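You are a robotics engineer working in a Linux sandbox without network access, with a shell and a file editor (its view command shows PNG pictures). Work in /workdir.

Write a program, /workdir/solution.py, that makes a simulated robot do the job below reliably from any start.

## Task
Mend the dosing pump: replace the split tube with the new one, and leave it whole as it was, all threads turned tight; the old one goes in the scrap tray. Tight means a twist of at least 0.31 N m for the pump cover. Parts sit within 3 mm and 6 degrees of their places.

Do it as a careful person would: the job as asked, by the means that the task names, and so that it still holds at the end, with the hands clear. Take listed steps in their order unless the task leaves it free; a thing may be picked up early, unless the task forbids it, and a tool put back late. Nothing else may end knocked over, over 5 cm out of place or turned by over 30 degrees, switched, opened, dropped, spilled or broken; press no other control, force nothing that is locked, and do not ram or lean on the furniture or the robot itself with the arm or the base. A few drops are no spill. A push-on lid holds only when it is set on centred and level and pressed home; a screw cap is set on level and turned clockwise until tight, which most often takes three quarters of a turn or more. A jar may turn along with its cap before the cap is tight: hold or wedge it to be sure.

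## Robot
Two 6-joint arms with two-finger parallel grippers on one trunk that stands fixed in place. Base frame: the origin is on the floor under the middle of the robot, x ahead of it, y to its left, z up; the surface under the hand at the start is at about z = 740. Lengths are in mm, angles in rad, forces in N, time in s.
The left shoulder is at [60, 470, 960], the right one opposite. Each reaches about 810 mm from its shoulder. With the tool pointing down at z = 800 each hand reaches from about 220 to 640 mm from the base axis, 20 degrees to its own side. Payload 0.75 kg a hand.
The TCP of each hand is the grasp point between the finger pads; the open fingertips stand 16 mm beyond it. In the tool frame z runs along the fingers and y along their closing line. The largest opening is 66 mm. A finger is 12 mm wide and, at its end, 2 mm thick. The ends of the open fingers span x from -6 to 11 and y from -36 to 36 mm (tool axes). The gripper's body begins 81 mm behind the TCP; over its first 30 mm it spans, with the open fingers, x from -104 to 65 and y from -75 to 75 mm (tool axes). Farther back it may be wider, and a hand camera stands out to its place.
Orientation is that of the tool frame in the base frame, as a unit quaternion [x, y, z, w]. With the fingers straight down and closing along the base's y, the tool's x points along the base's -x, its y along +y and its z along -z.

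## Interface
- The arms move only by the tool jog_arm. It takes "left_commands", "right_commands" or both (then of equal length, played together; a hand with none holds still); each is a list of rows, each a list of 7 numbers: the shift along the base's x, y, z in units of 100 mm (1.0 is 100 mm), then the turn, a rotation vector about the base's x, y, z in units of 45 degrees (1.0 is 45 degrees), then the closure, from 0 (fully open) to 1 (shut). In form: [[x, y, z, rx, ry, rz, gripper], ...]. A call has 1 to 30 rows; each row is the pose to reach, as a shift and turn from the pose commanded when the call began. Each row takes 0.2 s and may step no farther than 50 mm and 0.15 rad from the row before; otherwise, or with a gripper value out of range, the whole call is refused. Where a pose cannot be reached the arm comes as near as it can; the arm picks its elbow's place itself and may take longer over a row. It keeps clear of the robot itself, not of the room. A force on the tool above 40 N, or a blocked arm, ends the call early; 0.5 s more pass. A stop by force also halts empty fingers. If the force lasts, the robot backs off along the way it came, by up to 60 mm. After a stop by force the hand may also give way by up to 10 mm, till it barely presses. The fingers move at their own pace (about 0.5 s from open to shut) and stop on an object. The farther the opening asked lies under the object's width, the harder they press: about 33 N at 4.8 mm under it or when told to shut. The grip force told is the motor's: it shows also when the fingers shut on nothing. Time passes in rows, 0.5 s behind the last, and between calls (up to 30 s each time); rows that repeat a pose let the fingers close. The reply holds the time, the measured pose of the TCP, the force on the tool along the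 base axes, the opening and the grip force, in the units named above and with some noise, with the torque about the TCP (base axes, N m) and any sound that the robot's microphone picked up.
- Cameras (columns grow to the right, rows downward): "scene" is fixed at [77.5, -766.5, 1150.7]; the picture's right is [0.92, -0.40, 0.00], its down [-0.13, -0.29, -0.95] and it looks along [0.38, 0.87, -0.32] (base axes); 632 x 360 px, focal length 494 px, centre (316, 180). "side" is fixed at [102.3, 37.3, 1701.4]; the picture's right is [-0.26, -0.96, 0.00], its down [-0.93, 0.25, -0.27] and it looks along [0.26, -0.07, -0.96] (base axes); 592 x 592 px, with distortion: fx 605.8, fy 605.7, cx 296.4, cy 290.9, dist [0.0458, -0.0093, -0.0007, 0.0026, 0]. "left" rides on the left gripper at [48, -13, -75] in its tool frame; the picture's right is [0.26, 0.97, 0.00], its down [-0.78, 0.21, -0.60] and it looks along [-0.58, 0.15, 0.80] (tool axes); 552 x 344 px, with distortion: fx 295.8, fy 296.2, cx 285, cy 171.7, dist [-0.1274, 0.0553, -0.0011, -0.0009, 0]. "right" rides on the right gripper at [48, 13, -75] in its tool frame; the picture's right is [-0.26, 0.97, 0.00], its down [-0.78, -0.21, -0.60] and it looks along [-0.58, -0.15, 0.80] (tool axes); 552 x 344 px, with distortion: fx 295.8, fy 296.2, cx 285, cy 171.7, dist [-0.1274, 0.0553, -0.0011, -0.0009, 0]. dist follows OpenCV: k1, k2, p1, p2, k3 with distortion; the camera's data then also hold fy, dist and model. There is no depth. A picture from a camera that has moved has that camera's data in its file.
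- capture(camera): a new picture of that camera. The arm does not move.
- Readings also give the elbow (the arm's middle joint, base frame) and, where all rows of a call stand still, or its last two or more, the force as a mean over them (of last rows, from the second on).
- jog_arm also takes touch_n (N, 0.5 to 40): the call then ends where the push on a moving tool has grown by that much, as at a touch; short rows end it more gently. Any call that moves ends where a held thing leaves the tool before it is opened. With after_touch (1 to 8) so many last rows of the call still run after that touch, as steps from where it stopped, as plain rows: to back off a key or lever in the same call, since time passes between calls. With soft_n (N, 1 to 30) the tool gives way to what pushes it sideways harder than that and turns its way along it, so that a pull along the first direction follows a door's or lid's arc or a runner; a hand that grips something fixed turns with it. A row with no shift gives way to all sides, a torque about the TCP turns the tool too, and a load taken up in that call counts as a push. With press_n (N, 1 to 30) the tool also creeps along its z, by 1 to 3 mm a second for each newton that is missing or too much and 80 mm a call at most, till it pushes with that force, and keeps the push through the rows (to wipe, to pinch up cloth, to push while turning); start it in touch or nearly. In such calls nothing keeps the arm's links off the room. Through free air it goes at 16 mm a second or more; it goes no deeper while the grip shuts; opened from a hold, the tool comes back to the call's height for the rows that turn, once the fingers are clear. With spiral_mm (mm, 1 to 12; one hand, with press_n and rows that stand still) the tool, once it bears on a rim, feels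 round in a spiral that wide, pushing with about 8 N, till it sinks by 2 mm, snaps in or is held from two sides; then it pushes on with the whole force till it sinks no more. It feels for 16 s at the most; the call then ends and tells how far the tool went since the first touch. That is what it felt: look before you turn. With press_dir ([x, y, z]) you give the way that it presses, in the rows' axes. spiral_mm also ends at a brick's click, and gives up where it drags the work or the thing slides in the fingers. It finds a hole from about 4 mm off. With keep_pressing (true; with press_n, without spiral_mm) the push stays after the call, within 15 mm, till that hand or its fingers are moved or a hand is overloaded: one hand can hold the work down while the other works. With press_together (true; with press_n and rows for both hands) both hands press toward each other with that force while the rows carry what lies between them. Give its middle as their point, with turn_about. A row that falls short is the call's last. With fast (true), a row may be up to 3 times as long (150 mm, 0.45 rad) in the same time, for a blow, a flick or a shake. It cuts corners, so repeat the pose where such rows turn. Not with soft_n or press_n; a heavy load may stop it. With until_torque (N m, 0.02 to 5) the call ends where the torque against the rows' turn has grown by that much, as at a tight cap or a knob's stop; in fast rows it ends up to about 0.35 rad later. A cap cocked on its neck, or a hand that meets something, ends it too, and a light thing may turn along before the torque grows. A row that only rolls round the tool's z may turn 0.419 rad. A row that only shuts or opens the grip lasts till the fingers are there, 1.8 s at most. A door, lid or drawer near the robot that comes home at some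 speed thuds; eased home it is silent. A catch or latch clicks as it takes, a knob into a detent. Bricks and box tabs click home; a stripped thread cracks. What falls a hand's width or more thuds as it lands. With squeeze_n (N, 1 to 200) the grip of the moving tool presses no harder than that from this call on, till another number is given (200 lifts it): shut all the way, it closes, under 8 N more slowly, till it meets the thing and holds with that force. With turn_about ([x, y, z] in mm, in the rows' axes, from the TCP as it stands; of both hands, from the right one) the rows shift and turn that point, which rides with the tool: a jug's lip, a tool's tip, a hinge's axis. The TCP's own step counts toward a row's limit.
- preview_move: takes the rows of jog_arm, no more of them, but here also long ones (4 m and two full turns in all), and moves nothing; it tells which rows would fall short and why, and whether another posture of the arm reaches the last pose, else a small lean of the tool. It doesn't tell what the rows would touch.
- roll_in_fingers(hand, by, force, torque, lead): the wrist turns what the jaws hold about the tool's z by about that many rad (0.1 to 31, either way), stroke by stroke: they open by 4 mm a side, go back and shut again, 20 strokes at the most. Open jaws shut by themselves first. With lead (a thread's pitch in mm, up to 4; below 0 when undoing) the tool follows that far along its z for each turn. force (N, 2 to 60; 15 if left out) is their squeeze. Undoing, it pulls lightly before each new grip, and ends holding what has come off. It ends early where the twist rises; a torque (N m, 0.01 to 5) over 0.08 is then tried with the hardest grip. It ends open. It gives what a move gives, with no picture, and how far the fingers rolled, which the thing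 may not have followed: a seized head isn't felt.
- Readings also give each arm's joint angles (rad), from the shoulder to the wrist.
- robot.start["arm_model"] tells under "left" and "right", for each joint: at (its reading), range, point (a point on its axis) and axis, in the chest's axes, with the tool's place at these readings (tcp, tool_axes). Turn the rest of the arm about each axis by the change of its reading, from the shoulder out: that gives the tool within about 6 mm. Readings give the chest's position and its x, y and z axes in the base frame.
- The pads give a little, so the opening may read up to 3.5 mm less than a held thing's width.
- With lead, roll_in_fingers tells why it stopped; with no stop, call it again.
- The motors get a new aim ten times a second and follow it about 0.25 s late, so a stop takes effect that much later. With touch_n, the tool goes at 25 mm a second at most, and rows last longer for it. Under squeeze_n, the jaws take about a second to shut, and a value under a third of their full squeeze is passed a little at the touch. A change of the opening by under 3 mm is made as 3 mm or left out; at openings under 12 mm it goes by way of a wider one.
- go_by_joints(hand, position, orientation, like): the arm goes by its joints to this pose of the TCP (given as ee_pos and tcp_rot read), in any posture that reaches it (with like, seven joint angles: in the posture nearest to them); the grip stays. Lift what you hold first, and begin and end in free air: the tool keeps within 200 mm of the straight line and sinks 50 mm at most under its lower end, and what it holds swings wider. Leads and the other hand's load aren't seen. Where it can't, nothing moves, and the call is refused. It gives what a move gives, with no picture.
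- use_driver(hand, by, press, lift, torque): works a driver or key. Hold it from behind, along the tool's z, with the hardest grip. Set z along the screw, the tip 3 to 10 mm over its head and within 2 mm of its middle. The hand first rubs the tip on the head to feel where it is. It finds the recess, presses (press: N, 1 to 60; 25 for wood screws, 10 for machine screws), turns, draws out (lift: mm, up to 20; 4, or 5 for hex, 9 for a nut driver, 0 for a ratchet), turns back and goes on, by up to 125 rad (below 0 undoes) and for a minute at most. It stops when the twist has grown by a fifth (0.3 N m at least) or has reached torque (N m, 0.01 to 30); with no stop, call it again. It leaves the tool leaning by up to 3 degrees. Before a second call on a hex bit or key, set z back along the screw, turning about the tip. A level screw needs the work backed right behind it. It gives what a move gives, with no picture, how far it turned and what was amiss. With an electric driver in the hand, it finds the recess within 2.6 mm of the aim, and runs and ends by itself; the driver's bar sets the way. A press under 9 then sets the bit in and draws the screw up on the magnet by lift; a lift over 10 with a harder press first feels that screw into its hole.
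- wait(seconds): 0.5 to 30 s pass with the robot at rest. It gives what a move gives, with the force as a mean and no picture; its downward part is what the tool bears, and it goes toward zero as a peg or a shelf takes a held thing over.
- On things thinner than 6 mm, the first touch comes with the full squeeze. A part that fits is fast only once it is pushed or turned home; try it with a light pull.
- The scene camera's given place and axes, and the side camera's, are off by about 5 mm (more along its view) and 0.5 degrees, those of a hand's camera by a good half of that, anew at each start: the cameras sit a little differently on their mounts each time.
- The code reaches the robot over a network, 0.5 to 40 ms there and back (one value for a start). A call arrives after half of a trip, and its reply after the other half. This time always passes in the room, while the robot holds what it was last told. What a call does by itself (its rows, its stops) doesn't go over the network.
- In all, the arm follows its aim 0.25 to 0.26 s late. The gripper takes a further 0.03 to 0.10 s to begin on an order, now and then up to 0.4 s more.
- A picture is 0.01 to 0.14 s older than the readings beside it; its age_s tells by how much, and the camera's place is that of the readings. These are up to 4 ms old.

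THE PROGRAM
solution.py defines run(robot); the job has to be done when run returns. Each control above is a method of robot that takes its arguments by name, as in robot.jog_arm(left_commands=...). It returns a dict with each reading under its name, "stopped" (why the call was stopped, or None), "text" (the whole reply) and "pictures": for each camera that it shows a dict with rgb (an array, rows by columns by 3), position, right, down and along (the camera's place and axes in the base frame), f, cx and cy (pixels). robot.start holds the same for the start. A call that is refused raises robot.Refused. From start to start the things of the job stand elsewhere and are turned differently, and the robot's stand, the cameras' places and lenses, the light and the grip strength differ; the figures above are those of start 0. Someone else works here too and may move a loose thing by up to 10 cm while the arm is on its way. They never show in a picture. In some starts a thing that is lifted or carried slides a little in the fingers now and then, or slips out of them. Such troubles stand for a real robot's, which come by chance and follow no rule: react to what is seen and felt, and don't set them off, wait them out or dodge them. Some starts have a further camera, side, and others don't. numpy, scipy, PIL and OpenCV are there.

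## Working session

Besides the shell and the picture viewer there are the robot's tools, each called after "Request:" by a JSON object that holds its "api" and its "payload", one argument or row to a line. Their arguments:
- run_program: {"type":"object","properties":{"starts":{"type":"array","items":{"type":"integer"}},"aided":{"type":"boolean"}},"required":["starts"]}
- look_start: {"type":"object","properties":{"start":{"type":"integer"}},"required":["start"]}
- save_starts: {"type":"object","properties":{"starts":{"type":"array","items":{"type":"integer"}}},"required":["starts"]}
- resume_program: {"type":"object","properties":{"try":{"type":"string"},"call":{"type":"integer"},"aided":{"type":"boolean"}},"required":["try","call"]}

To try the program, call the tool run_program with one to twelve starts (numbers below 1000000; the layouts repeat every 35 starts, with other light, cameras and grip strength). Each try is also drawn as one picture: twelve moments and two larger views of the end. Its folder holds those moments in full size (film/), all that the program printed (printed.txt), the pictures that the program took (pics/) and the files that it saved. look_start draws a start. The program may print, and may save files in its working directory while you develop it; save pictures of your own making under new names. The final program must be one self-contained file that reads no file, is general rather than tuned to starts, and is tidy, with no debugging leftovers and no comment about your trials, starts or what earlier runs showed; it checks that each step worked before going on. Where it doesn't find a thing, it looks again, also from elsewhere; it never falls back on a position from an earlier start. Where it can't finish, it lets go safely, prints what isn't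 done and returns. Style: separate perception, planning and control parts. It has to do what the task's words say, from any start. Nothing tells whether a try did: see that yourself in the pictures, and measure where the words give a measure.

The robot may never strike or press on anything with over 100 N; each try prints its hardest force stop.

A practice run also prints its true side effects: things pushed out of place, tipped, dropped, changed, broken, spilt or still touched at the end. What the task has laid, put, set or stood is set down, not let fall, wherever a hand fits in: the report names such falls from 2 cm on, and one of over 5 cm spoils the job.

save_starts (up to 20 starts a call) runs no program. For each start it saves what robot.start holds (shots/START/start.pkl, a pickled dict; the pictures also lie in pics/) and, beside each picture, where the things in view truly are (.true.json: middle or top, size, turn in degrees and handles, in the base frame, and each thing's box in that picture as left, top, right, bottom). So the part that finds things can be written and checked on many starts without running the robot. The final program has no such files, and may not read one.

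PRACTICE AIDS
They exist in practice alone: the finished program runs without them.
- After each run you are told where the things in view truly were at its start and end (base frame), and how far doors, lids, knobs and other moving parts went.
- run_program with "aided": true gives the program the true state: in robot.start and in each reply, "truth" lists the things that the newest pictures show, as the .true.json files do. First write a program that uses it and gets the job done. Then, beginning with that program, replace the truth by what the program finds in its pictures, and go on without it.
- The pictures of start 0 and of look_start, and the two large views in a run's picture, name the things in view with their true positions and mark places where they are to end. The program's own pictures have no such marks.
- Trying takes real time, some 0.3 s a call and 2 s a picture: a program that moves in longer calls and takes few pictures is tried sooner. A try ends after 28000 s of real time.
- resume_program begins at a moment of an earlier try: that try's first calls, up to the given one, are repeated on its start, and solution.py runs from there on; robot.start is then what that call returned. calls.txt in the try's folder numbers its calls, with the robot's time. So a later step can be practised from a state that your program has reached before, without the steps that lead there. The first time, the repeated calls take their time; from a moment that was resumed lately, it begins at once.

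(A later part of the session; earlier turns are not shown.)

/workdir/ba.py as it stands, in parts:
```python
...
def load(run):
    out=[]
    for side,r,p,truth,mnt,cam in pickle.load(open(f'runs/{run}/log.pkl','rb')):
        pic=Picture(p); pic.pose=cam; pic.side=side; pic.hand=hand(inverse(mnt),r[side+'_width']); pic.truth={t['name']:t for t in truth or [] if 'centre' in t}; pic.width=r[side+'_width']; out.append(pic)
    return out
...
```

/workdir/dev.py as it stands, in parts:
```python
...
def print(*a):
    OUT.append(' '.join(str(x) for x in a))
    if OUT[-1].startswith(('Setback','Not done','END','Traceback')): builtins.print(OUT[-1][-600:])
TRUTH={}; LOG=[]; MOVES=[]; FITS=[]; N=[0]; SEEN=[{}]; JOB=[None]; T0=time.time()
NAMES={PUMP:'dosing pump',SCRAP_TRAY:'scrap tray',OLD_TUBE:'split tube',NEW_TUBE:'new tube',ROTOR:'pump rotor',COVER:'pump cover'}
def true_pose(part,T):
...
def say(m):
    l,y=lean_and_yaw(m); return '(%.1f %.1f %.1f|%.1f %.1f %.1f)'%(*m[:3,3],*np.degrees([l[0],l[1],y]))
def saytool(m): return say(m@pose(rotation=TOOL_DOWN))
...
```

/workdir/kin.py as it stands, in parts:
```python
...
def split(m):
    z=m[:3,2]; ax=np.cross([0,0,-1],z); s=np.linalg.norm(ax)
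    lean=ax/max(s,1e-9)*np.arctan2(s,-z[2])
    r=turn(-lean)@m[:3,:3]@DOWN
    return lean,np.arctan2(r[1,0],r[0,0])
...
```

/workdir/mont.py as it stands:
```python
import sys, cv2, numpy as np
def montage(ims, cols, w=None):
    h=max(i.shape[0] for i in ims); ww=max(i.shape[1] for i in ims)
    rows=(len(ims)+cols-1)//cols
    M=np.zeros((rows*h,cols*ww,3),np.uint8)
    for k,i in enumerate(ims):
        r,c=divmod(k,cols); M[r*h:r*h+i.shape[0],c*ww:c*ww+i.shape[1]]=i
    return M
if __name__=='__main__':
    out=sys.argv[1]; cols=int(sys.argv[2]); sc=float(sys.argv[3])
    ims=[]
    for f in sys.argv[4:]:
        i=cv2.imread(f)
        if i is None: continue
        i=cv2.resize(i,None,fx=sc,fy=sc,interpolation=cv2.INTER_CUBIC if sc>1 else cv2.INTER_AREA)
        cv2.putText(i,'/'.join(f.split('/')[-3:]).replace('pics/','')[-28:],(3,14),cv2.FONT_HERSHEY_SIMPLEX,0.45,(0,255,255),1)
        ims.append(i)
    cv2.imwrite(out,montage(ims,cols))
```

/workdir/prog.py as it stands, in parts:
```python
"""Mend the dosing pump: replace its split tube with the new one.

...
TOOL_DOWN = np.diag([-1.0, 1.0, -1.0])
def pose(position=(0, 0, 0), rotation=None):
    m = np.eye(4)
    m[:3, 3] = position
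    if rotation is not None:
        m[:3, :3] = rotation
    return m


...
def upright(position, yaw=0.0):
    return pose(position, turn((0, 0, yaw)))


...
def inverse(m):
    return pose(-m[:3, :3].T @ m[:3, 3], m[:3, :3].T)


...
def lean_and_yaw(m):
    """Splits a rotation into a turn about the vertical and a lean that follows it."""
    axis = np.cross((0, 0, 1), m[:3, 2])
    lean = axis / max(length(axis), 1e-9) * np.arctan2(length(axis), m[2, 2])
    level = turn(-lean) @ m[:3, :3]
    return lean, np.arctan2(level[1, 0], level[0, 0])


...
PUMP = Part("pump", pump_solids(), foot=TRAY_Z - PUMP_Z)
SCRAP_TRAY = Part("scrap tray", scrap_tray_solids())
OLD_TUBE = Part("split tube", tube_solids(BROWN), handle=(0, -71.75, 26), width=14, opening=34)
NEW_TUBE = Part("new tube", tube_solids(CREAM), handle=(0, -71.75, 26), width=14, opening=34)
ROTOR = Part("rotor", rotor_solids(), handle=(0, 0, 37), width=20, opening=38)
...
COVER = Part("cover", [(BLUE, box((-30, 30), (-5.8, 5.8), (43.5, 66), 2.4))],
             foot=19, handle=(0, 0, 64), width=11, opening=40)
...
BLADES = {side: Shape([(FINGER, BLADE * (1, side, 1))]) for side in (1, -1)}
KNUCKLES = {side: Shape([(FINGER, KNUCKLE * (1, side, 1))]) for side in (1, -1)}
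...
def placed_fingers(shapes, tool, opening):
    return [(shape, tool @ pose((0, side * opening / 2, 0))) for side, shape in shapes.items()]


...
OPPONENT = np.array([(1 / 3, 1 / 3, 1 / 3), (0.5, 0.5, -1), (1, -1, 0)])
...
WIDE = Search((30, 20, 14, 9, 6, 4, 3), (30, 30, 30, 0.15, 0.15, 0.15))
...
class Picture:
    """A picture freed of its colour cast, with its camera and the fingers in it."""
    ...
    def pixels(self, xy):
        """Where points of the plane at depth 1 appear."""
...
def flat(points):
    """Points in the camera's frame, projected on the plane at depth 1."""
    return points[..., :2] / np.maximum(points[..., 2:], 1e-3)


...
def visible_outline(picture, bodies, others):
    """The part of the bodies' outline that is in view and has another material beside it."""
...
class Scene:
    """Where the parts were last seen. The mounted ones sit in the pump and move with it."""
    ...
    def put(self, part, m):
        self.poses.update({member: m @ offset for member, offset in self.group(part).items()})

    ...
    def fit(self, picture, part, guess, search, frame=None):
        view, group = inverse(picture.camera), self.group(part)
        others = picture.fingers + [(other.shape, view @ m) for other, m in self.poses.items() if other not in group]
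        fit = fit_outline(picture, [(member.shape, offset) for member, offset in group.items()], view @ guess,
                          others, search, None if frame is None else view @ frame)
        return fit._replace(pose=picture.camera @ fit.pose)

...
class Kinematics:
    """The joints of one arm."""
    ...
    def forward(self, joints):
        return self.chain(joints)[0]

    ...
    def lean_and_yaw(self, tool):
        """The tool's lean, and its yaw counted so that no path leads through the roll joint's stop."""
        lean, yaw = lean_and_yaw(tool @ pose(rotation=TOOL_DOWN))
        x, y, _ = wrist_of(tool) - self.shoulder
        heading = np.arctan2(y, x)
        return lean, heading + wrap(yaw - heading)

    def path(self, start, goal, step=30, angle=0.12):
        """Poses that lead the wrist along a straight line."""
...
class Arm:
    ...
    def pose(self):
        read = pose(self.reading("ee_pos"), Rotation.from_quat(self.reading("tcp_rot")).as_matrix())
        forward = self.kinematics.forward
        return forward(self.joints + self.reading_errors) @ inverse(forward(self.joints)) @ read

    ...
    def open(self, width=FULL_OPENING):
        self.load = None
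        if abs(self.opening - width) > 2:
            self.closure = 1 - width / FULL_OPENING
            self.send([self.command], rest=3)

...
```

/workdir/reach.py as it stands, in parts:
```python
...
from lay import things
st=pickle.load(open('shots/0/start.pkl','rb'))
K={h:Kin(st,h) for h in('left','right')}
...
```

```bash
cd /workdir && cat runs/015_start0/dev.txt | cut -c1-150; echo ======; cat runs/015_start23/dev.txt | cut -c1-150 | head -75
```

```text
mounts [array([ 51.62, -12.74, -76.24]), array([ 46.44,  10.45, -73.81])]
   find3 pump 0.82/423 (364.3 -10.1 806.4|-0.4 2.5 -89.0) T(370 -15.3 807|t0 y-91)
   find6 scrap tray 0.84/203 (401.0 -189.9 740.7|0.6 2.5 -90.4) T(397 -193 745|t0 y-88)
   find9 new tube 0.97/184 (345.8 123.3 742.5|-0.5 2.9 -85.1) T(357 114 745|t0 y-88)
Done: find the parts.
   fit12 pump r30 0.73/644 (368.0 -7.0 808.1|1.7 -0.5 -92.6) T(370 -15.3 807|t0 y-91)
   level right [ 0.  2.  2. -9. 26.  0.]
   fit12 cover r8 0.94/83 (365.2 -16.2 807.3|0.0 0.0 -92.8) T(370 -15 806.5|t0 y-91)
   settle 1 tol 2.0 [ 0.5 -0.7 -0.1] 0.4
   fit15 cover r8 0.91/128 (365.5 -15.8 807.0|-0.0 0.2 -92.9) T(370 -15 806.5|t0 y-91)
   settle 1 tol 1.0 [ 0.6 -0.3 -1.8] 0.4
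[17] close_on r (365.7 -15.7 871.9|0.2 -0.1 -93.0) s557 F -4 -5 2 M 0.06 -0.12 0.22 w 11.0
[19] roll r (366.3 -16.1 875.3|0.1 0.4 -136.1) s560 F 1 2 6 M -0.22 0.11 -0.23 w 11.0
   fit26 pump r30 0.84/573 (366.5 -17.7 806.7|-0.4 -0.4 -92.7) T(370 -15.3 807|t0 y-91)
   level right [ 0.  1.  2.  0. 25.  0.]
   fit26 cover r8 1.00/56 (364.5 -15.3 809.2|0.1 0.8 -136.5) T(370 -15 810.5|t0 y-135)
   settle 1 tol 2.0 [-0.3 -0.2 -1.7] 0.2
   fit29 cover r8 0.99/125 (364.0 -15.3 809.1|0.1 0.7 -137.0) T(370 -15 810.5|t0 y-135)
   settle 2 tol 1.0 [-0.5  0.1  1.5] 0.2
[32] close_on r (364.2 -15.2 871.7|0.1 0.7 43.1) s559 F -3 -6 1 M 0.07 0.0 0.07 w 11.0
[33] roll r (365.0 -15.5 872.3|-0.2 0.6 120.0) s560 F -1 -1 3 M 0.0 -0.1 -0.15 w 11.0
Done: unscrew the cover.
   plan cover right (0.0 0.0 64.0|0.0 5.0 0.0) [553, 324]
   fit40 pump r30 0.76/617 (362.6 -15.0 806.7|1.5 -0.2 -92.4) T(370 -15.3 807|t0 y-91)
   level right [  0.   1.   3. -11.  48.   0.]
   fit41 cover r30 1.00/80 (359.2 -25.6 810.2|-2.0 2.5 -60.0) T(370 -15 810.5|t0 y-58)
   settle 2 tol 2.0 [ 0.9 -0.7  0.8] 0.3
   fit45 cover r8 0.90/125 (359.6 -23.4 808.7|-2.1 2.5 -59.8) T(370 -15 810.5|t0 y-58)
   settle 4 tol 1.0 [-0.7  0.2  0.1] 0.2
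[50] close_on r (363.1 -20.2 873.8|2.4 4.5 -60.1) s556 F 3 1 -1 M 0.28 -0.15 0.1 w 11.0
[52] rel cover (-0.3 -5.5 10.9|-3.2 -1.2 32.1) T(-0 -4 10|t1 y33) 0.65 0.52 F 0 0 -5
   fit56 cover r10 0.67/119 (349.7 -334.6 772.1|-2.6 -1.3 -59.2) T(359 -327 776.5|t4 y-59)
[58] STOP stopped in row 7 (right hand): the force on the tool changed by as much as was asked; the commanded pose now lies on the row's line, as far 
[58] lower r (345.3 -328.6 781.7|6.2 3.4 -60.4) s320 F 0 -1 -3 M 0.07 -0.09 0.03 w 11.0
Done: set the cover aside.
   plan rotor right (0.0 0.0 37.0|0.0 0.0 0.0) [548, 423]
   fit64 pump r30 0.83/626 (361.9 -22.2 807.9|-1.1 0.8 -92.5) T(370 -15.3 807|t0 y-91)
   level right [  0.   2.   2. -11.  24.   0.]
   fit65 rotor r30 1.00/116 (366.1 -15.0 809.2|2.4 -0.5 -93.0) T(370 -15 807|t0 y-91)
   settle 1 tol 2.0 [-0.4  1.3  1.4] 0.5
   fit68 rotor r8 0.99/143 (366.7 -14.9 808.3|2.4 -0.5 -93.3) T(370 -15 807|t0 y-91)
   settle 4 tol 1.0 [1.1 1.  2.9] 0.5
[73] close_on r (366.2 -17.7 842.7|2.4 -0.2 -93.4) s545 F 8 13 -1 M -0.14 0.13 -0.04 w 21.0
   settle 1 tol 1.0 [0.8 0.4 0.3] 0.3
   fit78 rotor r10 0.89/149 (368.4 -14.0 847.8|-3.8 0.1 -92.3) T(371 -13 847|t4 y-112)
   fit82 rotor r10 0.89/158 (461.4 -330.4 792.8|1.2 -0.3 -89.1) T(466 -330 795|t1 y-109)
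[84] STOP stopped in row 7 (right hand): the force on the tool changed by as much as was asked; the commanded pose now lies on the row's line, as far 
[84] lower r (460.3 -334.2 773.6|3.5 0.1 -89.1) s419 F 1 0 2 M -0.06 0.06 -0.01 w 20.2
Done: set the rotor aside.
   plan split tube right (0.0 -71.8 26.0|0.0 0.0 0.0) [518, 415]
   fit90 pump r30 0.58/561 (366.5 -17.2 807.5|-0.1 0.0 -92.4) T(370 -15.3 807|t0 y-91)
   level right [  0.   3.   3. -11.  21.   0.]
   fit91 split tube r30 0.91/281 (368.2 -16.4 811.9|7.8 -0.6 -97.8) T(371.8 -16.9 811|t8 y-96)
   settle 1 tol 2.0 [ 0.7 -0.3  0.4] 0.6
   fit94 split tube r8 0.86/284 (368.4 -16.4 811.7|7.8 -0.7 -97.6) T(371.8 -16.9 811|t8 y-96)
   settle 1 tol 1.0 [-0.2  0.4 -0.2] 0.6
[96] close_on r (296.3 -10.3 837.9|7.9 -0.6 -97.7) s497 F 0 1 5 M 0.0 0.03 -0.18 w 13.8
   fit100 split tube r10 0.93/233 (428.8 -189.1 855.6|0.9 2.6 -90.7) T(434 -188 858|t3 y-90)
   fit100 scrap tray r30 0.91/128 (394.2 -195.6 743.6|-0.2 1.2 -89.2) T(397 -193 745|t0 y-88)
[103] STOP stopped in row 6 (right hand): the force on the tool changed by as much as was asked; the commanded pose now lies on the row's line, as far
[103] lower r (349.6 -198.1 774.3|-0.4 1.4 -88.7) s402 F 0 -2 1 M 0.22 -0.23 0.07 w 14.0
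Done: put the split tube in the scrap tray.
   plan new tube left (0.0 -71.8 26.0|0.0 0.0 0.0) [417, 542]
   fit110 new tube r30 0.96/292 (355.3 123.4 744.7|-0.4 2.7 -84.7) T(357 114 745|t0 y-88)
   settle 2 tol 2.0 [ 1.  -0.5  3.7] 0.6
   fit114 new tube r8 0.93/368 (355.2 123.2 745.3|-0.4 2.5 -84.5) T(357 114 745|t0 y-88)
   settle 1 tol 1.0 [-0.3  0.6  1.5] 0.4
[116] close_on l (285.1 115.7 772.6|-0.3 2.2 -84.4) s423 F 1 -1 4 M 0.22 0.04 -0.05 w 14.0
   fit119 new tube r10 0.75/341 (364.5 -15.0 850.0|2.0 0.3 -91.8) T(363.9 -25.4 849|t4 y-95)
   fit119 pump r30 0.32/281 (358.6 -12.4 817.0|21.5 8.0 -93.3) T(370 -15.3 807|t0 y-91)
   find119 pump 0.75/322 (369.0 -6.0 805.4|-0.4 2.0 -88.1) T(370 -15.3 807|t0 y-91)
   level left [  0.   2.   0. -35. -11.   0.]
   settle 1 tol 1.5 [0.3 0.6 2. ] 0.3
[121] rel new tube (0.3 0.2 28.8|0.2 0.8 0.1) T(0 1 27|t1 y0) 0.78 0.76 F 7 -15 -2
   settle 4 tol 0.6 [-0.3 -0.4  1.1] 0.2
[126] rel new tube (-0.4 -0.1 10.0|0.2 0.6 -1.1) T(-1 1 9|t1 y0) 0.83 0.72 F 0 0 -6
   settle 3 tol 0.6 [-0.4  0.3 -0.3] 0.3
[130] rel new tube (0.2 0.4 11.4|0.1 0.3 0.1) T(-0 1 10|t1 y1) 0.80 0.67 F -1 2 0
[132] rel new tube (0.3 0.2 9.8|-0.2 -1.6 -0.3) T(-0 1 8|t1 y1) 0.82 0.74 F 2 -5 8
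   settle 2 tol 0.6 [-0.2  0.3 -0.1] 0.4
[135] rel new tube (0.3 0.6 10.2|-0.2 0.2 0.2) T(1 1 9|t1 y1) 0.82 0.74 F -6 12 1
[137] rel new tube (0.8 0.6 9.4|-0.3 0.9 -0.1) T(1 2 8|t0 y1) 0.84 0.66 F 1 -2 14
   settle 5 tol 0.6 [-0.2 -0.7  0.1] 0.4
[143] rel new tube (-0.7 0.2 11.0|-0.5 0.2 -0.2) T(-0 1 10|t1 y1) 0.80 0.69 F 6 -13 -2
   settle 5 tol 0.6 [ 0.5  0.4 -2.8] 0.3
   find149 pump 0.49/43 (364.8 -5.6 819.5|-3.9 -2.8 -89.3) T(370 -15.3 807|t0 y-91)
[149] rel new tube (-0.1 12.3 1.7|-3.5 3.7 2.3) T(-1 -1 13|t1 y2) 0.77 0.00 0.00 0.17 0.14 0.38 0.49 0.00 0.41 0.13 0.00 0.00 F 2 -3 3
   settle 5 tol 0.6 [ 0.9 -0.7 -5.9] 0.3
   find155 pump 0.00/0 (368.0 -14.5 807.0|0.0 -0.0 -92.0) T(368 -14.5 807|t0 y-92)
Setback: the pump is not where it was.
[156] STOP stopped in row 3 (left hand): the force on the tool changed by as much as was asked; the commanded pose now lies on the row's line, as far 
[156] lower l (289.5 -5.0 857.8|-7.0 -3.5 -89.0) s509 F 1 -2 -4 M -0.33 -0.17 -0.25 w 13.8
Setback: no hand can move the new tube.
Setback: no hand can move the new tube.
Setback: no hand can move the new tube.
Not done: fit the new tube.
Not done: fit the rotor.
Not done: set the cover on.
Not done: tighten the cover.
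END 162 calls 230.5 s; cpu 9 new tubeT(-1 -15 26|t6 y0) rotorT(312 109 -67|t0 y-17) coverT(312 -2 -86|t0 y32)
======
mounts [array([ 46.84, -13.43, -72.6 ]), array([ 47.68,  11.57, -75.45])]
   find3 pump 0.81/382 (481.4 -40.7 808.7|-4.3 -2.4 -85.8) T(467 -25.2 807|t0 y-87)
   find5 scrap tray 0.92/132 (393.2 -212.6 738.7|-5.0 -1.1 -88.8) T(390 -187 745|t0 y-91)
   find8 new tube 0.97/200 (362.2 148.6 747.4|1.2 1.8 79.6) T(360.3 142.9 745|t0 y82)
Done: find the parts.
   fit11 pump r30 0.84/549 (473.8 -39.7 801.5|-5.0 -1.5 -85.7) T(467 -25.2 807|t0 y-87)
   level right [  0.  -9.  -6.  77. -35.   0.]
   fit11 cover r8 1.00/72 (464.0 -11.7 807.7|-0.0 -0.0 -85.0) T(467 -25 806.5|t0 y-87)
   settle 3 tol 2.0 [-2.   0.2 -4.5] 0.2
   fit16 cover r8 0.95/122 (465.2 -12.4 809.0|0.0 -0.0 -85.0) T(467 -25 806.5|t0 y-87)
   settle 2 tol 1.0 [ 0.6 -0.4  0.5] 0.3
[19] close_on r (464.8 -12.9 871.9|4.5 -3.8 -85.0) s600 F -12 -12 2 M 0.18 0.23 -0.07 w 11.4
[21] roll r (465.4 -14.1 874.5|5.0 -2.9 -142.9) s601 F 4 5 8 M -0.3 0.27 -0.21 w 11.1
   fit28 pump r30 0.58/533 (463.2 -11.5 809.0|-2.3 -1.6 -85.7) T(467 -25.2 807|t0 y-87)
   level right [  0.  -3.  -4. 125. -53.   0.]
   fit28 cover r8 0.83/86 (453.7 6.5 811.6|5.8 2.9 -143.0) T(467 -25 810.5|t0 y-145)
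   settle 2 tol 2.0 [-0.4 -0.7 -0.1] 0.4
   fit32 cover r8 0.63/123 (456.4 3.5 809.0|5.8 2.9 -142.8) T(467 -25 810.5|t0 y-145)
   settle 4 tol 1.0 [ 1.   0.2 -1.3] 0.4
[37] close_on r (458.5 -5.0 874.0|9.1 -0.1 37.5) s598 F 12 15 4 M -0.33 -0.03 -0.03 w 11.4
[38] roll r (458.5 -5.7 876.9|9.1 0.2 129.1) s599 F -3 -1 4 M 0.01 0.36 -0.14 w 10.9
Done: unscrew the cover.
   plan cover right (0.0 0.0 64.0|0.0 10.0 0.0) [593, 321]
   fit45 pump r30 0.66/614 (450.7 -0.1 806.3|1.3 2.7 -84.1) T(467 -25.2 807|t0 y-87)
   level right [  0.  -6.  -6.  72. -64.   0.]
   fit46 cover r30 1.00/77 (469.5 -8.5 809.3|2.6 -2.7 -52.0) T(467 -25 810.5|t0 y-54)
   settle 3 tol 2.0 [-2.4 -0.5 -1.8] 0.5
   fit51 cover r8 1.00/118 (472.7 -5.7 812.3|2.5 -2.7 -52.1) T(467 -25 810.5|t0 y-54)
   settle 4 tol 1.0 [ 1.6 -1.1  0.1] 0.4
[56] close_on r (468.1 -8.7 875.6|12.4 2.0 -51.0) s599 F 0 1 5 M -0.23 0.23 0.0 w 11.2
[58] rel cover (0.4 0.0 8.2|1.5 2.8 33.6) T(2 -0 6|t2 y34) 0.83 0.54 F -15 -14 -2
   fit62 cover r10 0.89/101 (348.6 -360.2 767.8|-2.5 -1.6 -51.7) T(334 -368 767.5|t1 y-54)
[64] STOP stopped in row 4 (right hand): the force on the tool changed by as much as was asked; the commanded pose now lies on the row's line, as far 
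[64] lower r (343.9 -350.2 793.3|11.4 5.9 -51.5) s316 F 1 0 -3 M 0.0 -0.23 0.02 w 10.9
Done: set the cover aside.
   plan rotor right (0.0 0.0 37.0|0.0 20.0 0.0) [576, 404]
   fit70 pump r30 0.81/662 (472.0 -5.1 809.7|0.9 -1.6 -85.3) T(467 -25.2 807|t0 y-87)
   level right [  0.  -4.  -4.  79. -36.   0.]
   fit71 rotor r30 0.87/87 (463.5 -9.7 809.6|-0.5 0.5 -84.1) T(467 -25 807|t0 y-87)
   settle 2 tol 2.0 [ 1.  -0.1  3.5] 0.2
   fit75 rotor r8 0.85/135 (463.3 -10.7 807.7|-0.4 0.5 -84.1) T(467 -25 807|t0 y-87)
   settle 1 tol 1.0 [-0.6  0.1 -1.1] 0.3
[77] close_on r (464.8 -9.4 846.0|19.8 2.6 -84.1) s575 F -8 -8 2 M -0.16 0.06 0.02 w 19.6
   settle 2 tol 1.0 [-0.9  0.1  0.5] 0.1
   fit83 rotor r10 0.69/120 (470.6 -16.1 844.1|5.3 -0.2 -85.1) T(474 -33 845|t8 y-93)
   fit87 rotor r10 0.85/127 (459.4 -353.4 801.0|2.8 -0.7 -85.8) T(452 -369 799|t3 y-93)
[88] STOP stopped in row 4 (right hand): the force on the tool passed its limit at 47 N (the readings are from after the stop); the commanded pose is 
[88] TEXT ['stops so far: 1, the hardest at 47 N']
[89] STOP stopped in row 3 (right hand): the force on the tool changed by as much as was asked; the commanded pose now lies on the row's line, as far 
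[89] TEXT ['stops so far: 1, the hardest at 47 N']
[89] lower r (466.1 -349.7 838.1|13.8 -1.7 -86.3) s413 F -2 0 -1 M -0.01 -0.18 0.0 w 18.8
[90] STOP stopped in row 3 (right hand): the force on the tool changed by as much as was asked; the commanded pose now lies on the row's line, as far 
[90] TEXT ['stops so far: 1, the hardest at 47 N']
[90] lower r (467.3 -350.2 837.8|13.8 -2.2 -86.4) s412 F 2 0 -1 M -0.15 -0.17 -0.03 w 18.8
[91] STOP stopped in row 4 (right hand): the force on the tool changed by as much as was asked; the commanded pose now lies on the row's line, as far 
[91] TEXT ['stops so far: 1, the hardest at 47 N']
[91] lower r (469.3 -349.5 837.8|13.9 -2.5 -86.2) s413 F 2 0 0 M -0.05 -0.16 -0.01 w 18.8
[92] TEXT ['stops so far: 1, the hardest at 47 N']
[93] TEXT ['stops so far: 1, the hardest at 47 N']
Done: set the rotor aside.
   plan split tube right (0.0 -71.8 26.0|0.0 5.0 0.0) [554, 386]
[94] TEXT ['stops so far: 1, the hardest at 47 N']
[95] TEXT ['stops so far: 1, the hardest at 47 N']
   fit96 pump r30 0.54/591 (464.0 -10.1 805.2|-0.8 0.5 -85.0) T(467 -25.2 807|t0 y-87)
   level right [  0.  -5.  -5.  80. -49.   0.]
   fit97 split tube r30 0.20/282 (466.1 5.9 822.7|1.3 -10.1 -85.4) T(467 -367.5 755|t18 y-93)
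   plan split tube right (0.0 -71.8 26.0|0.0 5.0 0.0) [558, 386]
[98] TEXT ['stops so far: 1, the hardest at 47 N']
   fit99 split tube r30 0.12/227 (466.8 4.6 819.0|0.2 -7.8 -88.7) T(467 -367.5 755|t18 y-93)
[100] TEXT ['stops so far: 1, the hardest at 47 N']
   find101 split tube 0.35/83 (479.5 -350.2 755.8|2.6 11.5 -88.7) T(467 -367.5 755|t18 y-93)
[102] TEXT ['stops so far: 1, the hardest at 47 N']
[104] TEXT ['stops so far: 1, the hardest at 47 N']
   find105 split tube 0.53/55 (465.5 -327.5 773.2|-7.7 10.8 -85.9) T(467 -367.5 755|t18 y-93)
[106] TEXT ['stops so far: 1, the hardest at 47 N']
```

```bash
cd /workdir && grep -h -o "the force on the tool changed.*" runs/015_start0/calls.txt | head -1; cat > tools.py <<'E'
import pickle,sys,glob,os,cv2,numpy as np
from prog import *
from mont import montage
np.set_printoptions(suppress=True,precision=2,linewidth=200)
PARTS={p.name:p for p in (PUMP,SCRAP_TRAY,OLD_TUBE,NEW_TUBE,ROTOR,COVER)}
NAMES={PUMP:'dosing pump',SCRAP_TRAY:'scrap tray',OLD_TUBE:'split tube',NEW_TUBE:'new tube',ROTOR:'pump rotor',COVER:'pump cover'}
def true_pose(part,T):
    t=T.get(NAMES[part])
    if not t: return None
    dz,dy={PUMP:(18,15),SCRAP_TRAY:(-15,0),OLD_TUBE:(-15,28),NEW_TUBE:(-15,28),ROTOR:(-18,0),COVER:(-42.5,0)}[part]
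    return upright(np.add(t['centre'],(0,0,dz)),np.radians(t['yaw']))@pose((0,dy,0))
def say(m):
    l,y=lean_and_yaw(m); return '(%.1f %.1f %.1f|%.1f %.1f %.1f)'%(*m[:3,3],*np.degrees([l[0],l[1],y]))
class Run:
    def __init__(s,name):
        s.dir=glob.glob(f'runs/{name}')[0]; d=pickle.load(open(s.dir+'/log.pkl','rb')); s.log={e['n']:e for e in d['log']}; s.fits=d['fits']; s.moves=d['moves']; s.name=s.dir[5:]
    def picture(s,n):
        e=s.log[n]; rgb=cv2.imread(f"{s.dir}/pics/{n+1:03d}_{e['side']}.png")[...,::-1]; tool=inverse(e['mount'])
        p=Picture(dict(e['data'],rgb=rgb),e['camera'],placed_fingers(BLADES,tool,e['opening'])+placed_fingers(KNUCKLES,tool,e['opening'])); p.n=n; p.rgb=rgb; p.e=e
        return p
    def scene(s,n,after=True):
        e=s.log[n]; sc=Scene(); sc.poses={PARTS[k]:v for k,v in e['poses'].items()}; sc.mounted=[PARTS[k] for k in e['mounted']]
        if after:
            for f in s.fits:
                if f[0]==n and f[5][2]>0.3: sc.put(PARTS[f[1]],f[5][0])
        return sc
def draw(p,poses,s=1.5,crop=None,label='',gamma=0.75):
    rgb=p.shades@np.linalg.inv(OPPONENT).T
    im=cv2.resize(np.clip((np.clip(rgb,0,2)*0.85)**gamma*255,0,255).astype(np.uint8)[...,::-1],None,fx=s,fy=s,interpolation=cv2.INTER_CUBIC)
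    bodies=[(k.shape,inverse(p.camera)@m) for k,m in poses.items()]
    for b in bodies:
        o=visible_outline(p,[b],[q for q in bodies if q is not b]+p.fingers)
        for q in (p.pixels(flat(o.points))+0.5)*s-0.5: cv2.circle(im,tuple(int(v) for v in np.round(q*16)),14,(0,255,0),-1,cv2.LINE_AA,4)
    if crop: x,y,w,h=[int(v*s) for v in crop]; im=im[y:y+h,x:x+w].copy()
    cv2.putText(im,label,(3,14),cv2.FONT_HERSHEY_SIMPLEX,0.5,(0,255,255),1)
    return im
if __name__=='__main__':
    # tools.py cols scale [crop=x,y,w,h] run:n,n,n ...
    cols=int(sys.argv[1]); sc=float(sys.argv[2]); ims=[]; crop=None; raw=False
    for a in sys.argv[3:]:
        if a.startswith('crop='): crop=[int(v) for v in a[5:].split(',')]; continue
        if a=='raw': raw=not raw; continue
        name,ns=a.split(':'); r=Run(name)
        for n in map(int,ns.split(',')): ims.append(draw(r.picture(n),{} if raw else r.scene(n).poses,sc,crop,f'{r.name}:{n}'))
    cv2.imwrite('v/a.png',montage(ims,cols))
E
python3 tools.py 3 1.1 015_start0:12,40,132 015_start23:28,45,83
```

```text
[ WARN:0@0.532] global loadsave.cpp:275 findDecoder imread_('runs/015_start0/pics/013_right.png'): can't open/read file: check file path/integrity
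Traceback (most recent call last):
  File "/workdir/tools.py", line 44, in <module>
    for n in map(int,ns.split(',')): ims.append(draw(r.picture(n),{} if raw else r.scene(n).poses,sc,crop,f'{r.name}:{n}'))
                                                     ~~~~~~~~~^^^
  File "/workdir/tools.py", line 18, in picture
    e=s.log[n]; rgb=cv2.imread(f"{s.dir}/pics/{n+1:03d}_{e['side']}.png")[...,::-1]; tool=inverse(e['mount'])
                    ~~~~~~~~~~~~~~~~~~~~~~~~~~~~~~~~~~~~~~~~~~~~~~~~~~~~~^^^^^^^^^^
TypeError: 'NoneType' object is not subscriptable
```

View /workdir/v/a.png

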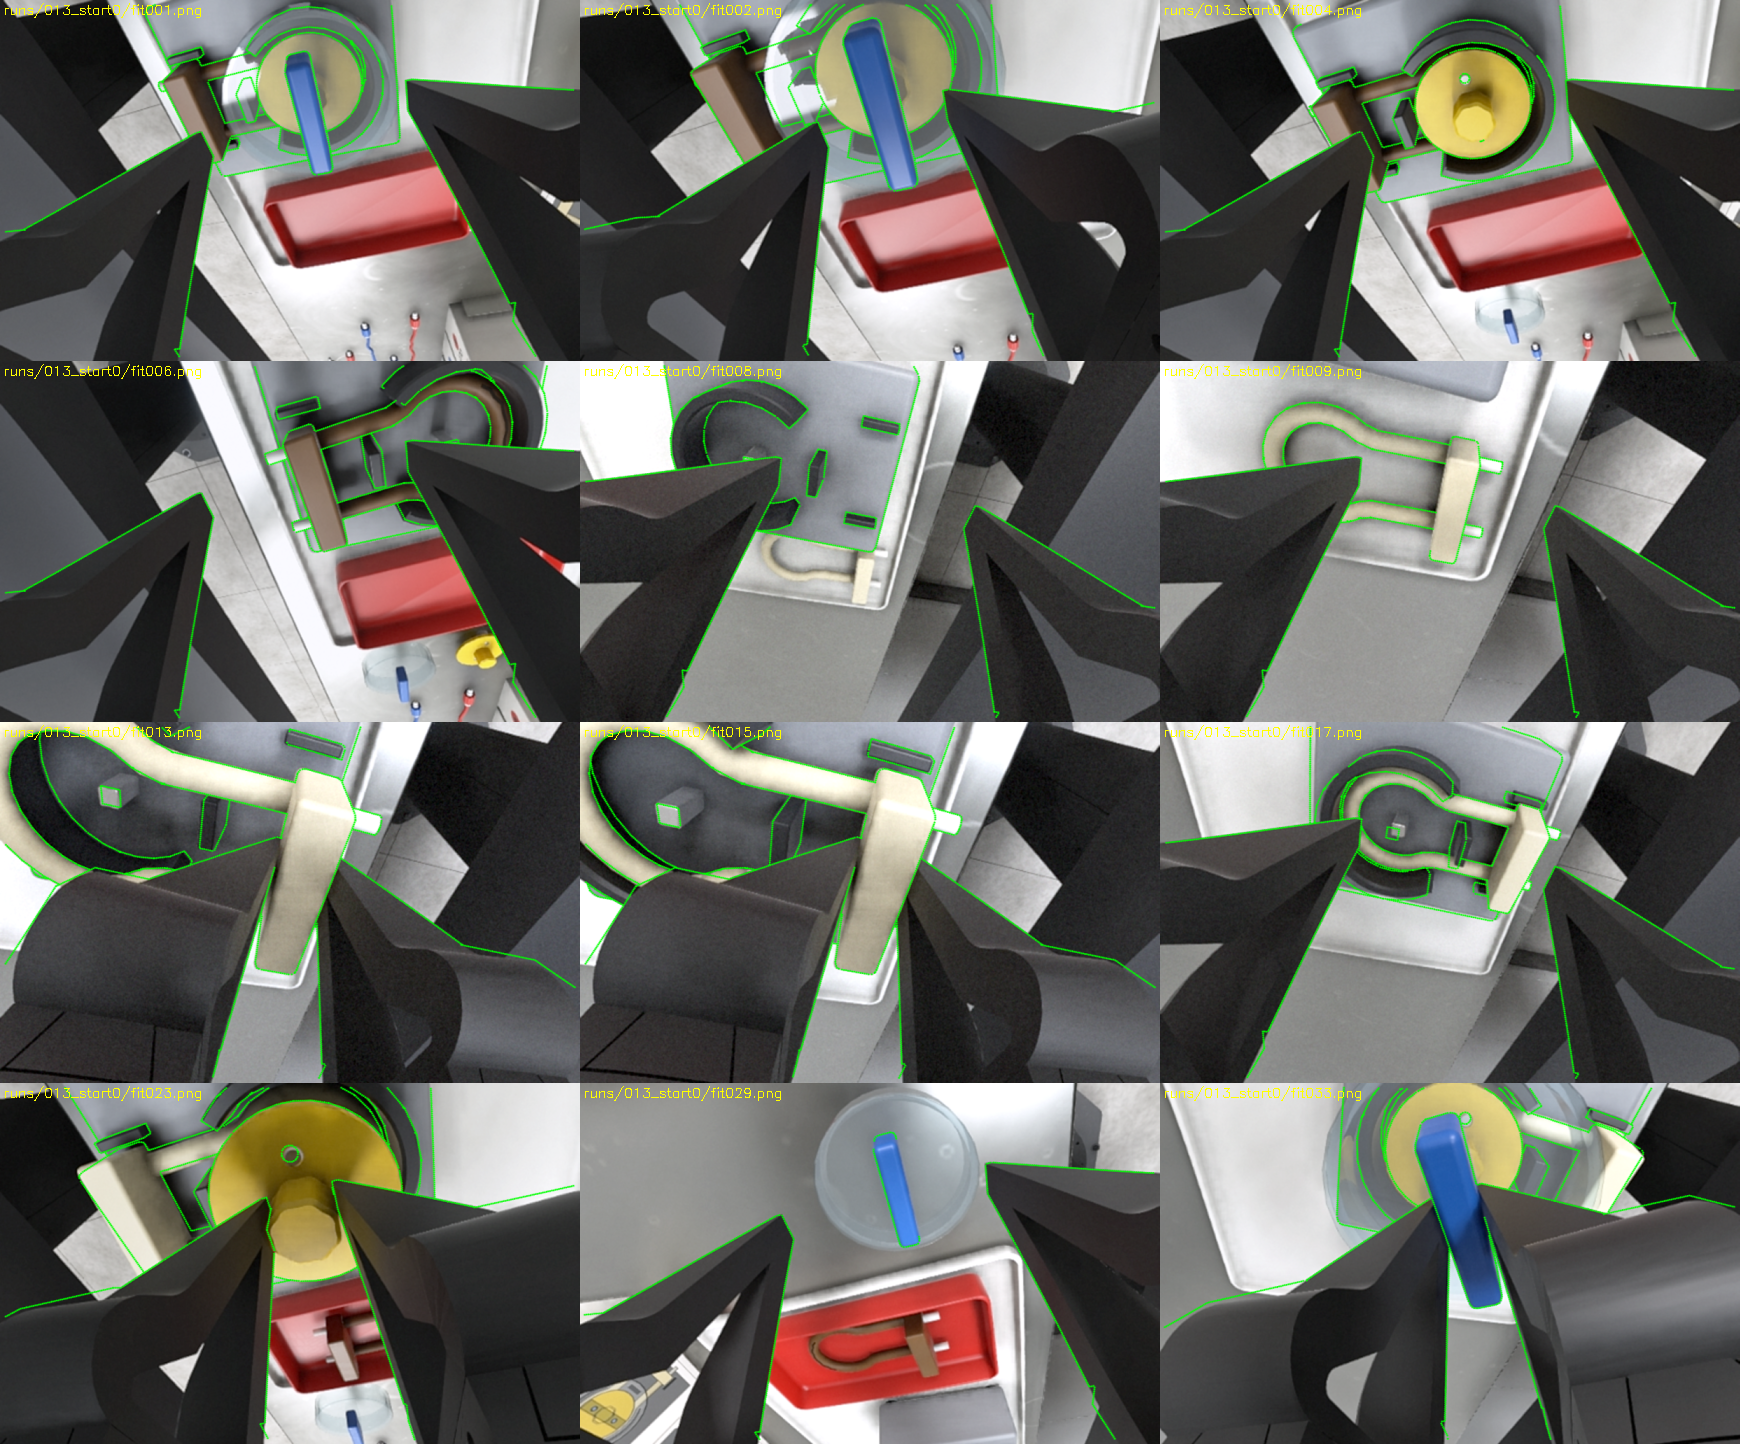

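```bash
cd /workdir && ls runs/015_start0/pics/*.png | xargs -n1 basename | tr '\n' ' '; python3 - <<'E'
from tools import *
r=Run('015_start0'); print(list(r.log))
E
grep -c . runs/015_start0/calls.txt; ls runs/013_start0/pics/*.png | wc -l; grep -c capture runs/013_start0/calls.txt
```

```text
000_left.png 000_right.png 000_scene.png 000_side.png 003_left.png 007_right.png 011_left.png 015_right.png 019_right.png 033_right.png 036_right.png 051_right.png 052_right.png 057_right.png 065_right.png 070_right.png 080_right.png 081_right.png 084_right.png 096_right.png 101_right.png 110_right.png 111_right.png 115_right.png 122_right.png 134_left.png 138_left.png 144_left.png 146_left.png 151_left.png 156_left.png 158_left.png 161_left.png 163_left.png 170_left.png 176_left.png 183_left.png [3, 6, 9, 12, 15, 26, 29, 40, 41, 45, 52, 56, 64, 65, 68, 78, 82, 90, 91, 94, 100, 110, 114, 119, 121, 126, 130, 132, 135, 137, 143, 149, 155]
162
51
47
```

```bash
cd /workdir && python3 - <<'E'
s=open('tools.py').read()
s=s.replace("s.name=s.dir[5:]","s.name=s.dir[5:]\n        s.files=dict(zip(s.log,sorted((f for f in glob.glob(s.dir+'/pics/*.png') if '/000_' not in f),key=lambda f:int(os.path.basename(f).split('_')[0]))))")
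s=s.replace('''cv2.imread(f"{s.dir}/pics/{n+1:03d}_{e['side']}.png")''','cv2.imread(s.files[n])')
open('tools.py','w').write(s)
E
python3 tools.py 3 1.1 015_start0:12,40,132 015_start23:28,45,83 && cp v/a.png v/b.png
```

```text
(no output)
```

View /workdir/v/b.png

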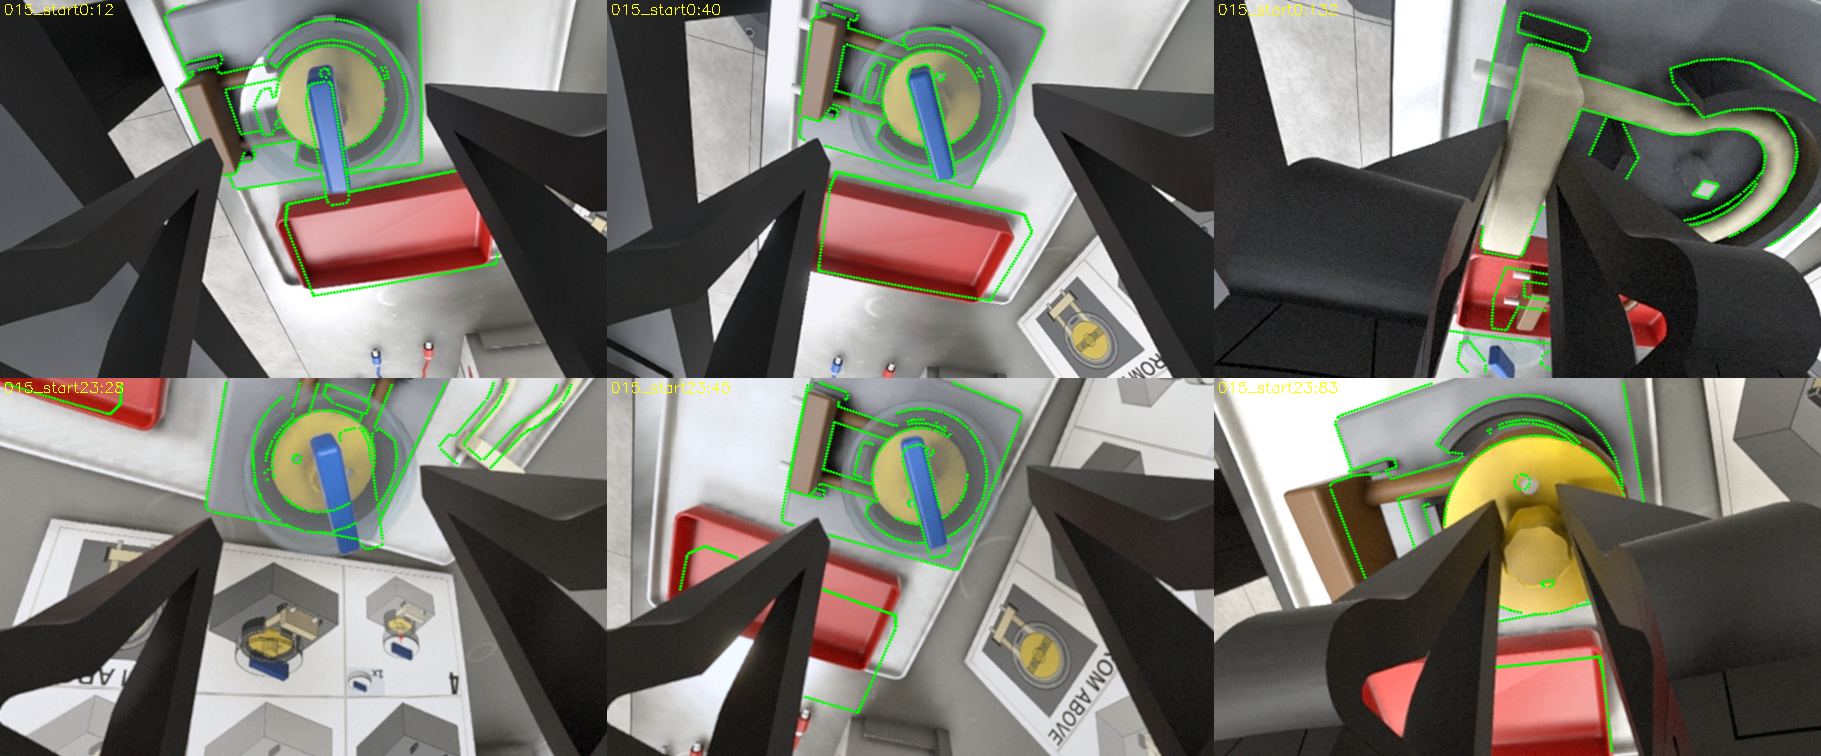

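```bash
cd /workdir && cat > t1.py <<'E'
from tools import *
for name in sys.argv[1:]:
    r=Run(name); st=pickle.load(open('shots/0/start.pkl','rb')); K={h:Kinematics(st,h) for h in('left','right')}
    for n,e in r.log.items():
        fs=[f for f in r.fits if f[0]==n and f[1]=='pump' and f[5][2]>0.45]
        p=r.picture(n); sc=r.scene(n,False)
        if PUMP not in sc.poses and not fs: continue
        if fs: sc.put(PUMP,fs[-1][5][0])
        if COVER in sc.mounted: sc.mounted.remove(COVER)
        if e['load']: 
            for f in r.fits:
                if f[0]==n and f[1]==e['load']: sc.put(PARTS[f[1]],f[5][0])
        f=sc.fit(p,PUMP,sc.poses[PUMP],WIDE)
        if f.share<0.5 or f.edges<100: continue
        k=K[e['side']]; un=k.forward(e['joints'])@inverse(k.forward(e['joints']+e['errors'])); tool=un@e['camera']@inverse(e['mount'])
        print(n,e['side'][0],'%.2f/%d'%(f.share,f.edges),say(un@f.pose),'tool',say(tool@pose(rotation=TOOL_DOWN)),e['load'] or '',e['joints'][3:])
E
python3 t1.py 015_start0 015_start23
```

```text
3 l 0.81/361 (364.3 -10.1 806.4|-0.5 2.5 -89.0) tool (327.8 -0.3 998.6|0.3 0.5 -0.0)  [0.   1.79 1.05]
12 r 0.69/569 (368.0 -6.9 808.2|1.6 -0.6 -92.5) tool (369.3 14.8 933.4|2.0 1.4 -88.9)  [0.04 1.68 2.54]
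15 r 0.67/528 (368.3 -7.4 808.8|1.7 -0.6 -92.7) tool (366.6 -9.8 897.1|1.7 -0.6 -92.5)  [0.01 1.41 2.59]
26 r 0.82/499 (369.5 -8.2 809.0|1.4 -0.5 -92.6) tool (350.8 -27.5 942.4|1.5 0.6 44.4)  [0.02 1.48 0.2 ]
29 r 0.85/397 (368.2 -8.6 808.3|1.6 -0.8 -92.7) tool (369.2 -10.8 900.3|1.4 -0.2 43.3)  [0.01 1.44 0.22]
40 r 0.82/546 (367.8 -7.2 808.5|1.4 -0.4 -92.6) tool (358.4 8.6 956.0|6.2 1.7 -59.9)  [0.09 1.56 2.03]
41 r 0.83/533 (367.7 -7.3 808.5|1.3 -0.4 -92.6) tool (358.4 8.6 956.0|6.2 1.7 -59.9)  [0.09 1.56 2.03]
52 r 0.59/536 (367.8 -8.8 808.9|1.6 -0.2 -92.8) tool (365.1 -10.3 881.3|4.9 3.9 -60.2) cover [0.11 1.35 1.98]
64 r 0.82/626 (367.5 -7.3 808.4|1.7 -0.3 -92.5) tool (365.7 15.0 911.3|3.0 -1.3 -91.7)  [0.01 1.49 2.6 ]
65 r 0.85/482 (367.5 -7.2 808.1|1.7 -0.2 -92.4) tool (365.7 15.0 911.3|3.0 -1.3 -91.7)  [0.01 1.49 2.6 ]
68 r 0.80/468 (368.3 -7.9 809.2|1.5 -0.3 -92.6) tool (367.4 -13.1 870.7|3.7 -0.6 -93.4)  [0.03 1.27 2.59]
90 r 0.57/565 (367.1 -8.7 808.6|1.6 -0.1 -92.5) tool (293.5 18.5 900.3|1.7 -0.3 -92.1)  [0.01 1.37 2.73]
91 r 0.63/306 (367.2 -9.9 808.6|-6.4 0.7 -91.3) tool (293.5 18.5 900.3|1.7 -0.3 -92.1)  [0.01 1.37 2.73]
94 r 0.88/173 (368.0 -9.9 810.0|2.0 -0.0 -92.7) tool (296.9 -7.6 864.4|9.2 -0.5 -98.5)  [0.08 1.02 2.76]
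119 l 0.76/320 (369.0 -6.0 805.3|-0.4 2.0 -88.1) tool (292.9 -14.0 878.4|-0.1 -0.2 -91.8) new tube [-0.    1.35 -0.48]
121 l 0.75/331 (369.2 -6.2 806.2|-0.4 2.2 -88.0) tool (299.7 -9.2 865.3|-2.2 1.2 -87.9) new tube [ 0.04  1.27 -0.45]
126 l 0.71/325 (370.6 -6.3 805.9|-0.7 2.0 -87.1) tool (300.0 -8.1 846.6|-2.9 1.3 -87.7) new tube [ 0.04  1.21 -0.46]
130 l 0.66/330 (370.5 -6.1 806.0|-0.3 2.2 -87.0) tool (300.7 -9.9 848.1|-3.8 1.3 -86.5) new tube [ 0.06  1.19 -0.45]
132 l 0.70/295 (370.6 -6.3 805.9|-0.8 2.3 -87.0) tool (300.8 -9.5 846.0|-3.8 1.5 -86.8) new tube [ 0.06  1.19 -0.45]
135 l 0.75/217 (370.8 -6.5 806.8|-1.2 0.6 -87.1) tool (300.7 -10.7 847.1|-2.0 1.7 -86.7) new tube [ 0.04  1.24 -0.44]
137 l 0.72/101 (371.6 -6.4 806.1|-0.2 -1.8 -82.7) tool (301.0 -10.8 846.7|-2.2 1.6 -86.8) new tube [ 0.04  1.24 -0.44]
3 r 0.60/340 (484.1 -40.8 808.5|-3.7 -7.8 -84.6) tool (326.4 2.0 999.2|-0.0 0.2 0.2)  [0.   1.78 1.05]
8 l 0.55/175 (462.5 -31.2 809.8|-10.7 -5.9 -92.3) tool (325.6 120.2 992.6|0.2 0.5 -0.0)  [0.   1.45 0.92]
11 r 0.81/481 (473.8 -39.7 801.6|-5.1 -1.6 -85.6) tool (472.4 -10.3 939.6|6.7 -12.0 -86.6)  [-0.08  1.49  2.37]
16 r 0.69/569 (473.1 -36.7 802.5|-4.9 -1.5 -85.4) tool (470.0 -30.6 892.5|0.2 -6.1 -85.2)  [-0.08  1.58  2.33]
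32 r 0.81/387 (472.5 -37.1 801.4|-4.7 -1.9 -85.6) tool (467.9 -28.4 893.3|2.9 -3.7 36.9)  [-0.01  1.57  0.18]
45 r 0.78/527 (469.0 -43.9 799.2|-5.2 -1.5 -85.8) tool (457.0 -28.2 951.9|7.0 -0.3 -51.6)  [0.08 1.78 1.73]
46 r 0.77/530 (468.9 -44.1 799.2|-5.2 -1.6 -85.8) tool (457.0 -28.2 951.9|7.0 -0.3 -51.6)  [0.08 1.78 1.73]
58 r 0.60/599 (471.2 -34.9 802.0|-5.3 -2.7 -84.9) tool (468.0 -31.0 868.9|6.0 2.6 -50.9) cover [0.11 1.57 1.68]
70 r 0.82/660 (470.5 -35.4 798.7|-5.0 -1.3 -84.4) tool (468.5 -27.5 906.3|14.2 2.1 -84.5)  [0.21 1.44 2.22]
71 r 0.82/558 (470.5 -35.4 798.6|-4.9 -1.3 -84.4) tool (468.5 -27.5 906.3|14.2 2.1 -84.5)  [0.21 1.44 2.22]
75 r 0.85/486 (467.4 -31.9 797.9|-4.8 -1.0 -83.9) tool (466.7 -33.5 857.1|14.4 1.9 -82.9)  [0.22 1.25 2.15]
96 r 0.55/594 (475.4 -33.2 805.1|-5.5 -1.7 -84.8) tool (400.1 -8.8 896.8|1.7 -2.6 -84.2)  [-0.02  1.45  2.41]
97 r 0.81/365 (475.5 -33.0 805.2|-5.4 -1.7 -84.8) tool (400.1 -8.8 896.8|1.7 -2.6 -84.2)  [-0.02  1.45  2.41]
99 r 0.92/315 (475.3 -33.4 805.5|-5.5 -1.8 -84.8) tool (399.1 -11.5 895.2|-0.6 -1.3 -85.0)  [-0.02  1.53  2.42]
101 r 0.64/277 (487.5 -41.2 802.5|-3.1 -15.4 -85.3) tool (340.2 -14.2 993.9|-5.5 -2.1 -1.0)  [-0.08  1.85  1.05]
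105 r 0.61/154 (477.9 -38.1 798.8|-1.8 -7.8 -84.6) tool (337.9 -138.1 994.9|-5.1 -1.7 0.6)  [-0.08  1.51  0.91]
```

```bash
cd /workdir && python3 - <<'E'
from tools import *
r=Run('015_start0'); ims=[]
for n in (126,130,132,137):
    p=r.picture(n); ims.append(draw(p,{},4,(240,0,130,90),str(n),0.5))
for n in (126,130,132,137):
    p=r.picture(n); ims.append(draw(p,r.scene(n).poses,4,(240,0,130,90),str(n),0.5))
cv2.imwrite('v/b.png',montage(ims,4))
for m in r.moves:
    if 126<m[9]<138: print(m[9],((m[4]-m[1])*1000).round(),((m[5]-m[2])*1000).round(),m[10])
E
```

```text
127 [-3. -2.  1.  7. -9. 25.] [ 0. -1. -3.  7. -4. 21.] [1.0, -2.1, -5.1]
128 [ -1.  -1.  15.   2.  -2. -10.] [ -3.  -4.   8.   6. -12.  -7.] [6.8, -15.3, -2.9]
129 [  6.  24. -15.  -3.   7.  10.] [ 1.  0.  0. -2.  0.  0.] [-0.6, 1.6, -0.5]
131 [ -9.   5.  32.   8. -28. -16.] [-1.  2.  4.  2. -3. -5.] [2.4, -5.1, 7.5]
133 [ 14.  19. -55. -19.  48.  28.] [  7.   9. -21. -16.  22.  19.] [-6.6, 12.3, 1.7]
134 [ -0.  10. -20.   4.  23. -12.] [ -2.  15. -28.   2.  32.  -5.] [-6.0, 12.1, 1.2]
136 [  1.   6.  27.  -4. -26.  -3.] [ 0. -2.  2.  1. -6. -6.] [1.3, -1.8, 14.1]
```

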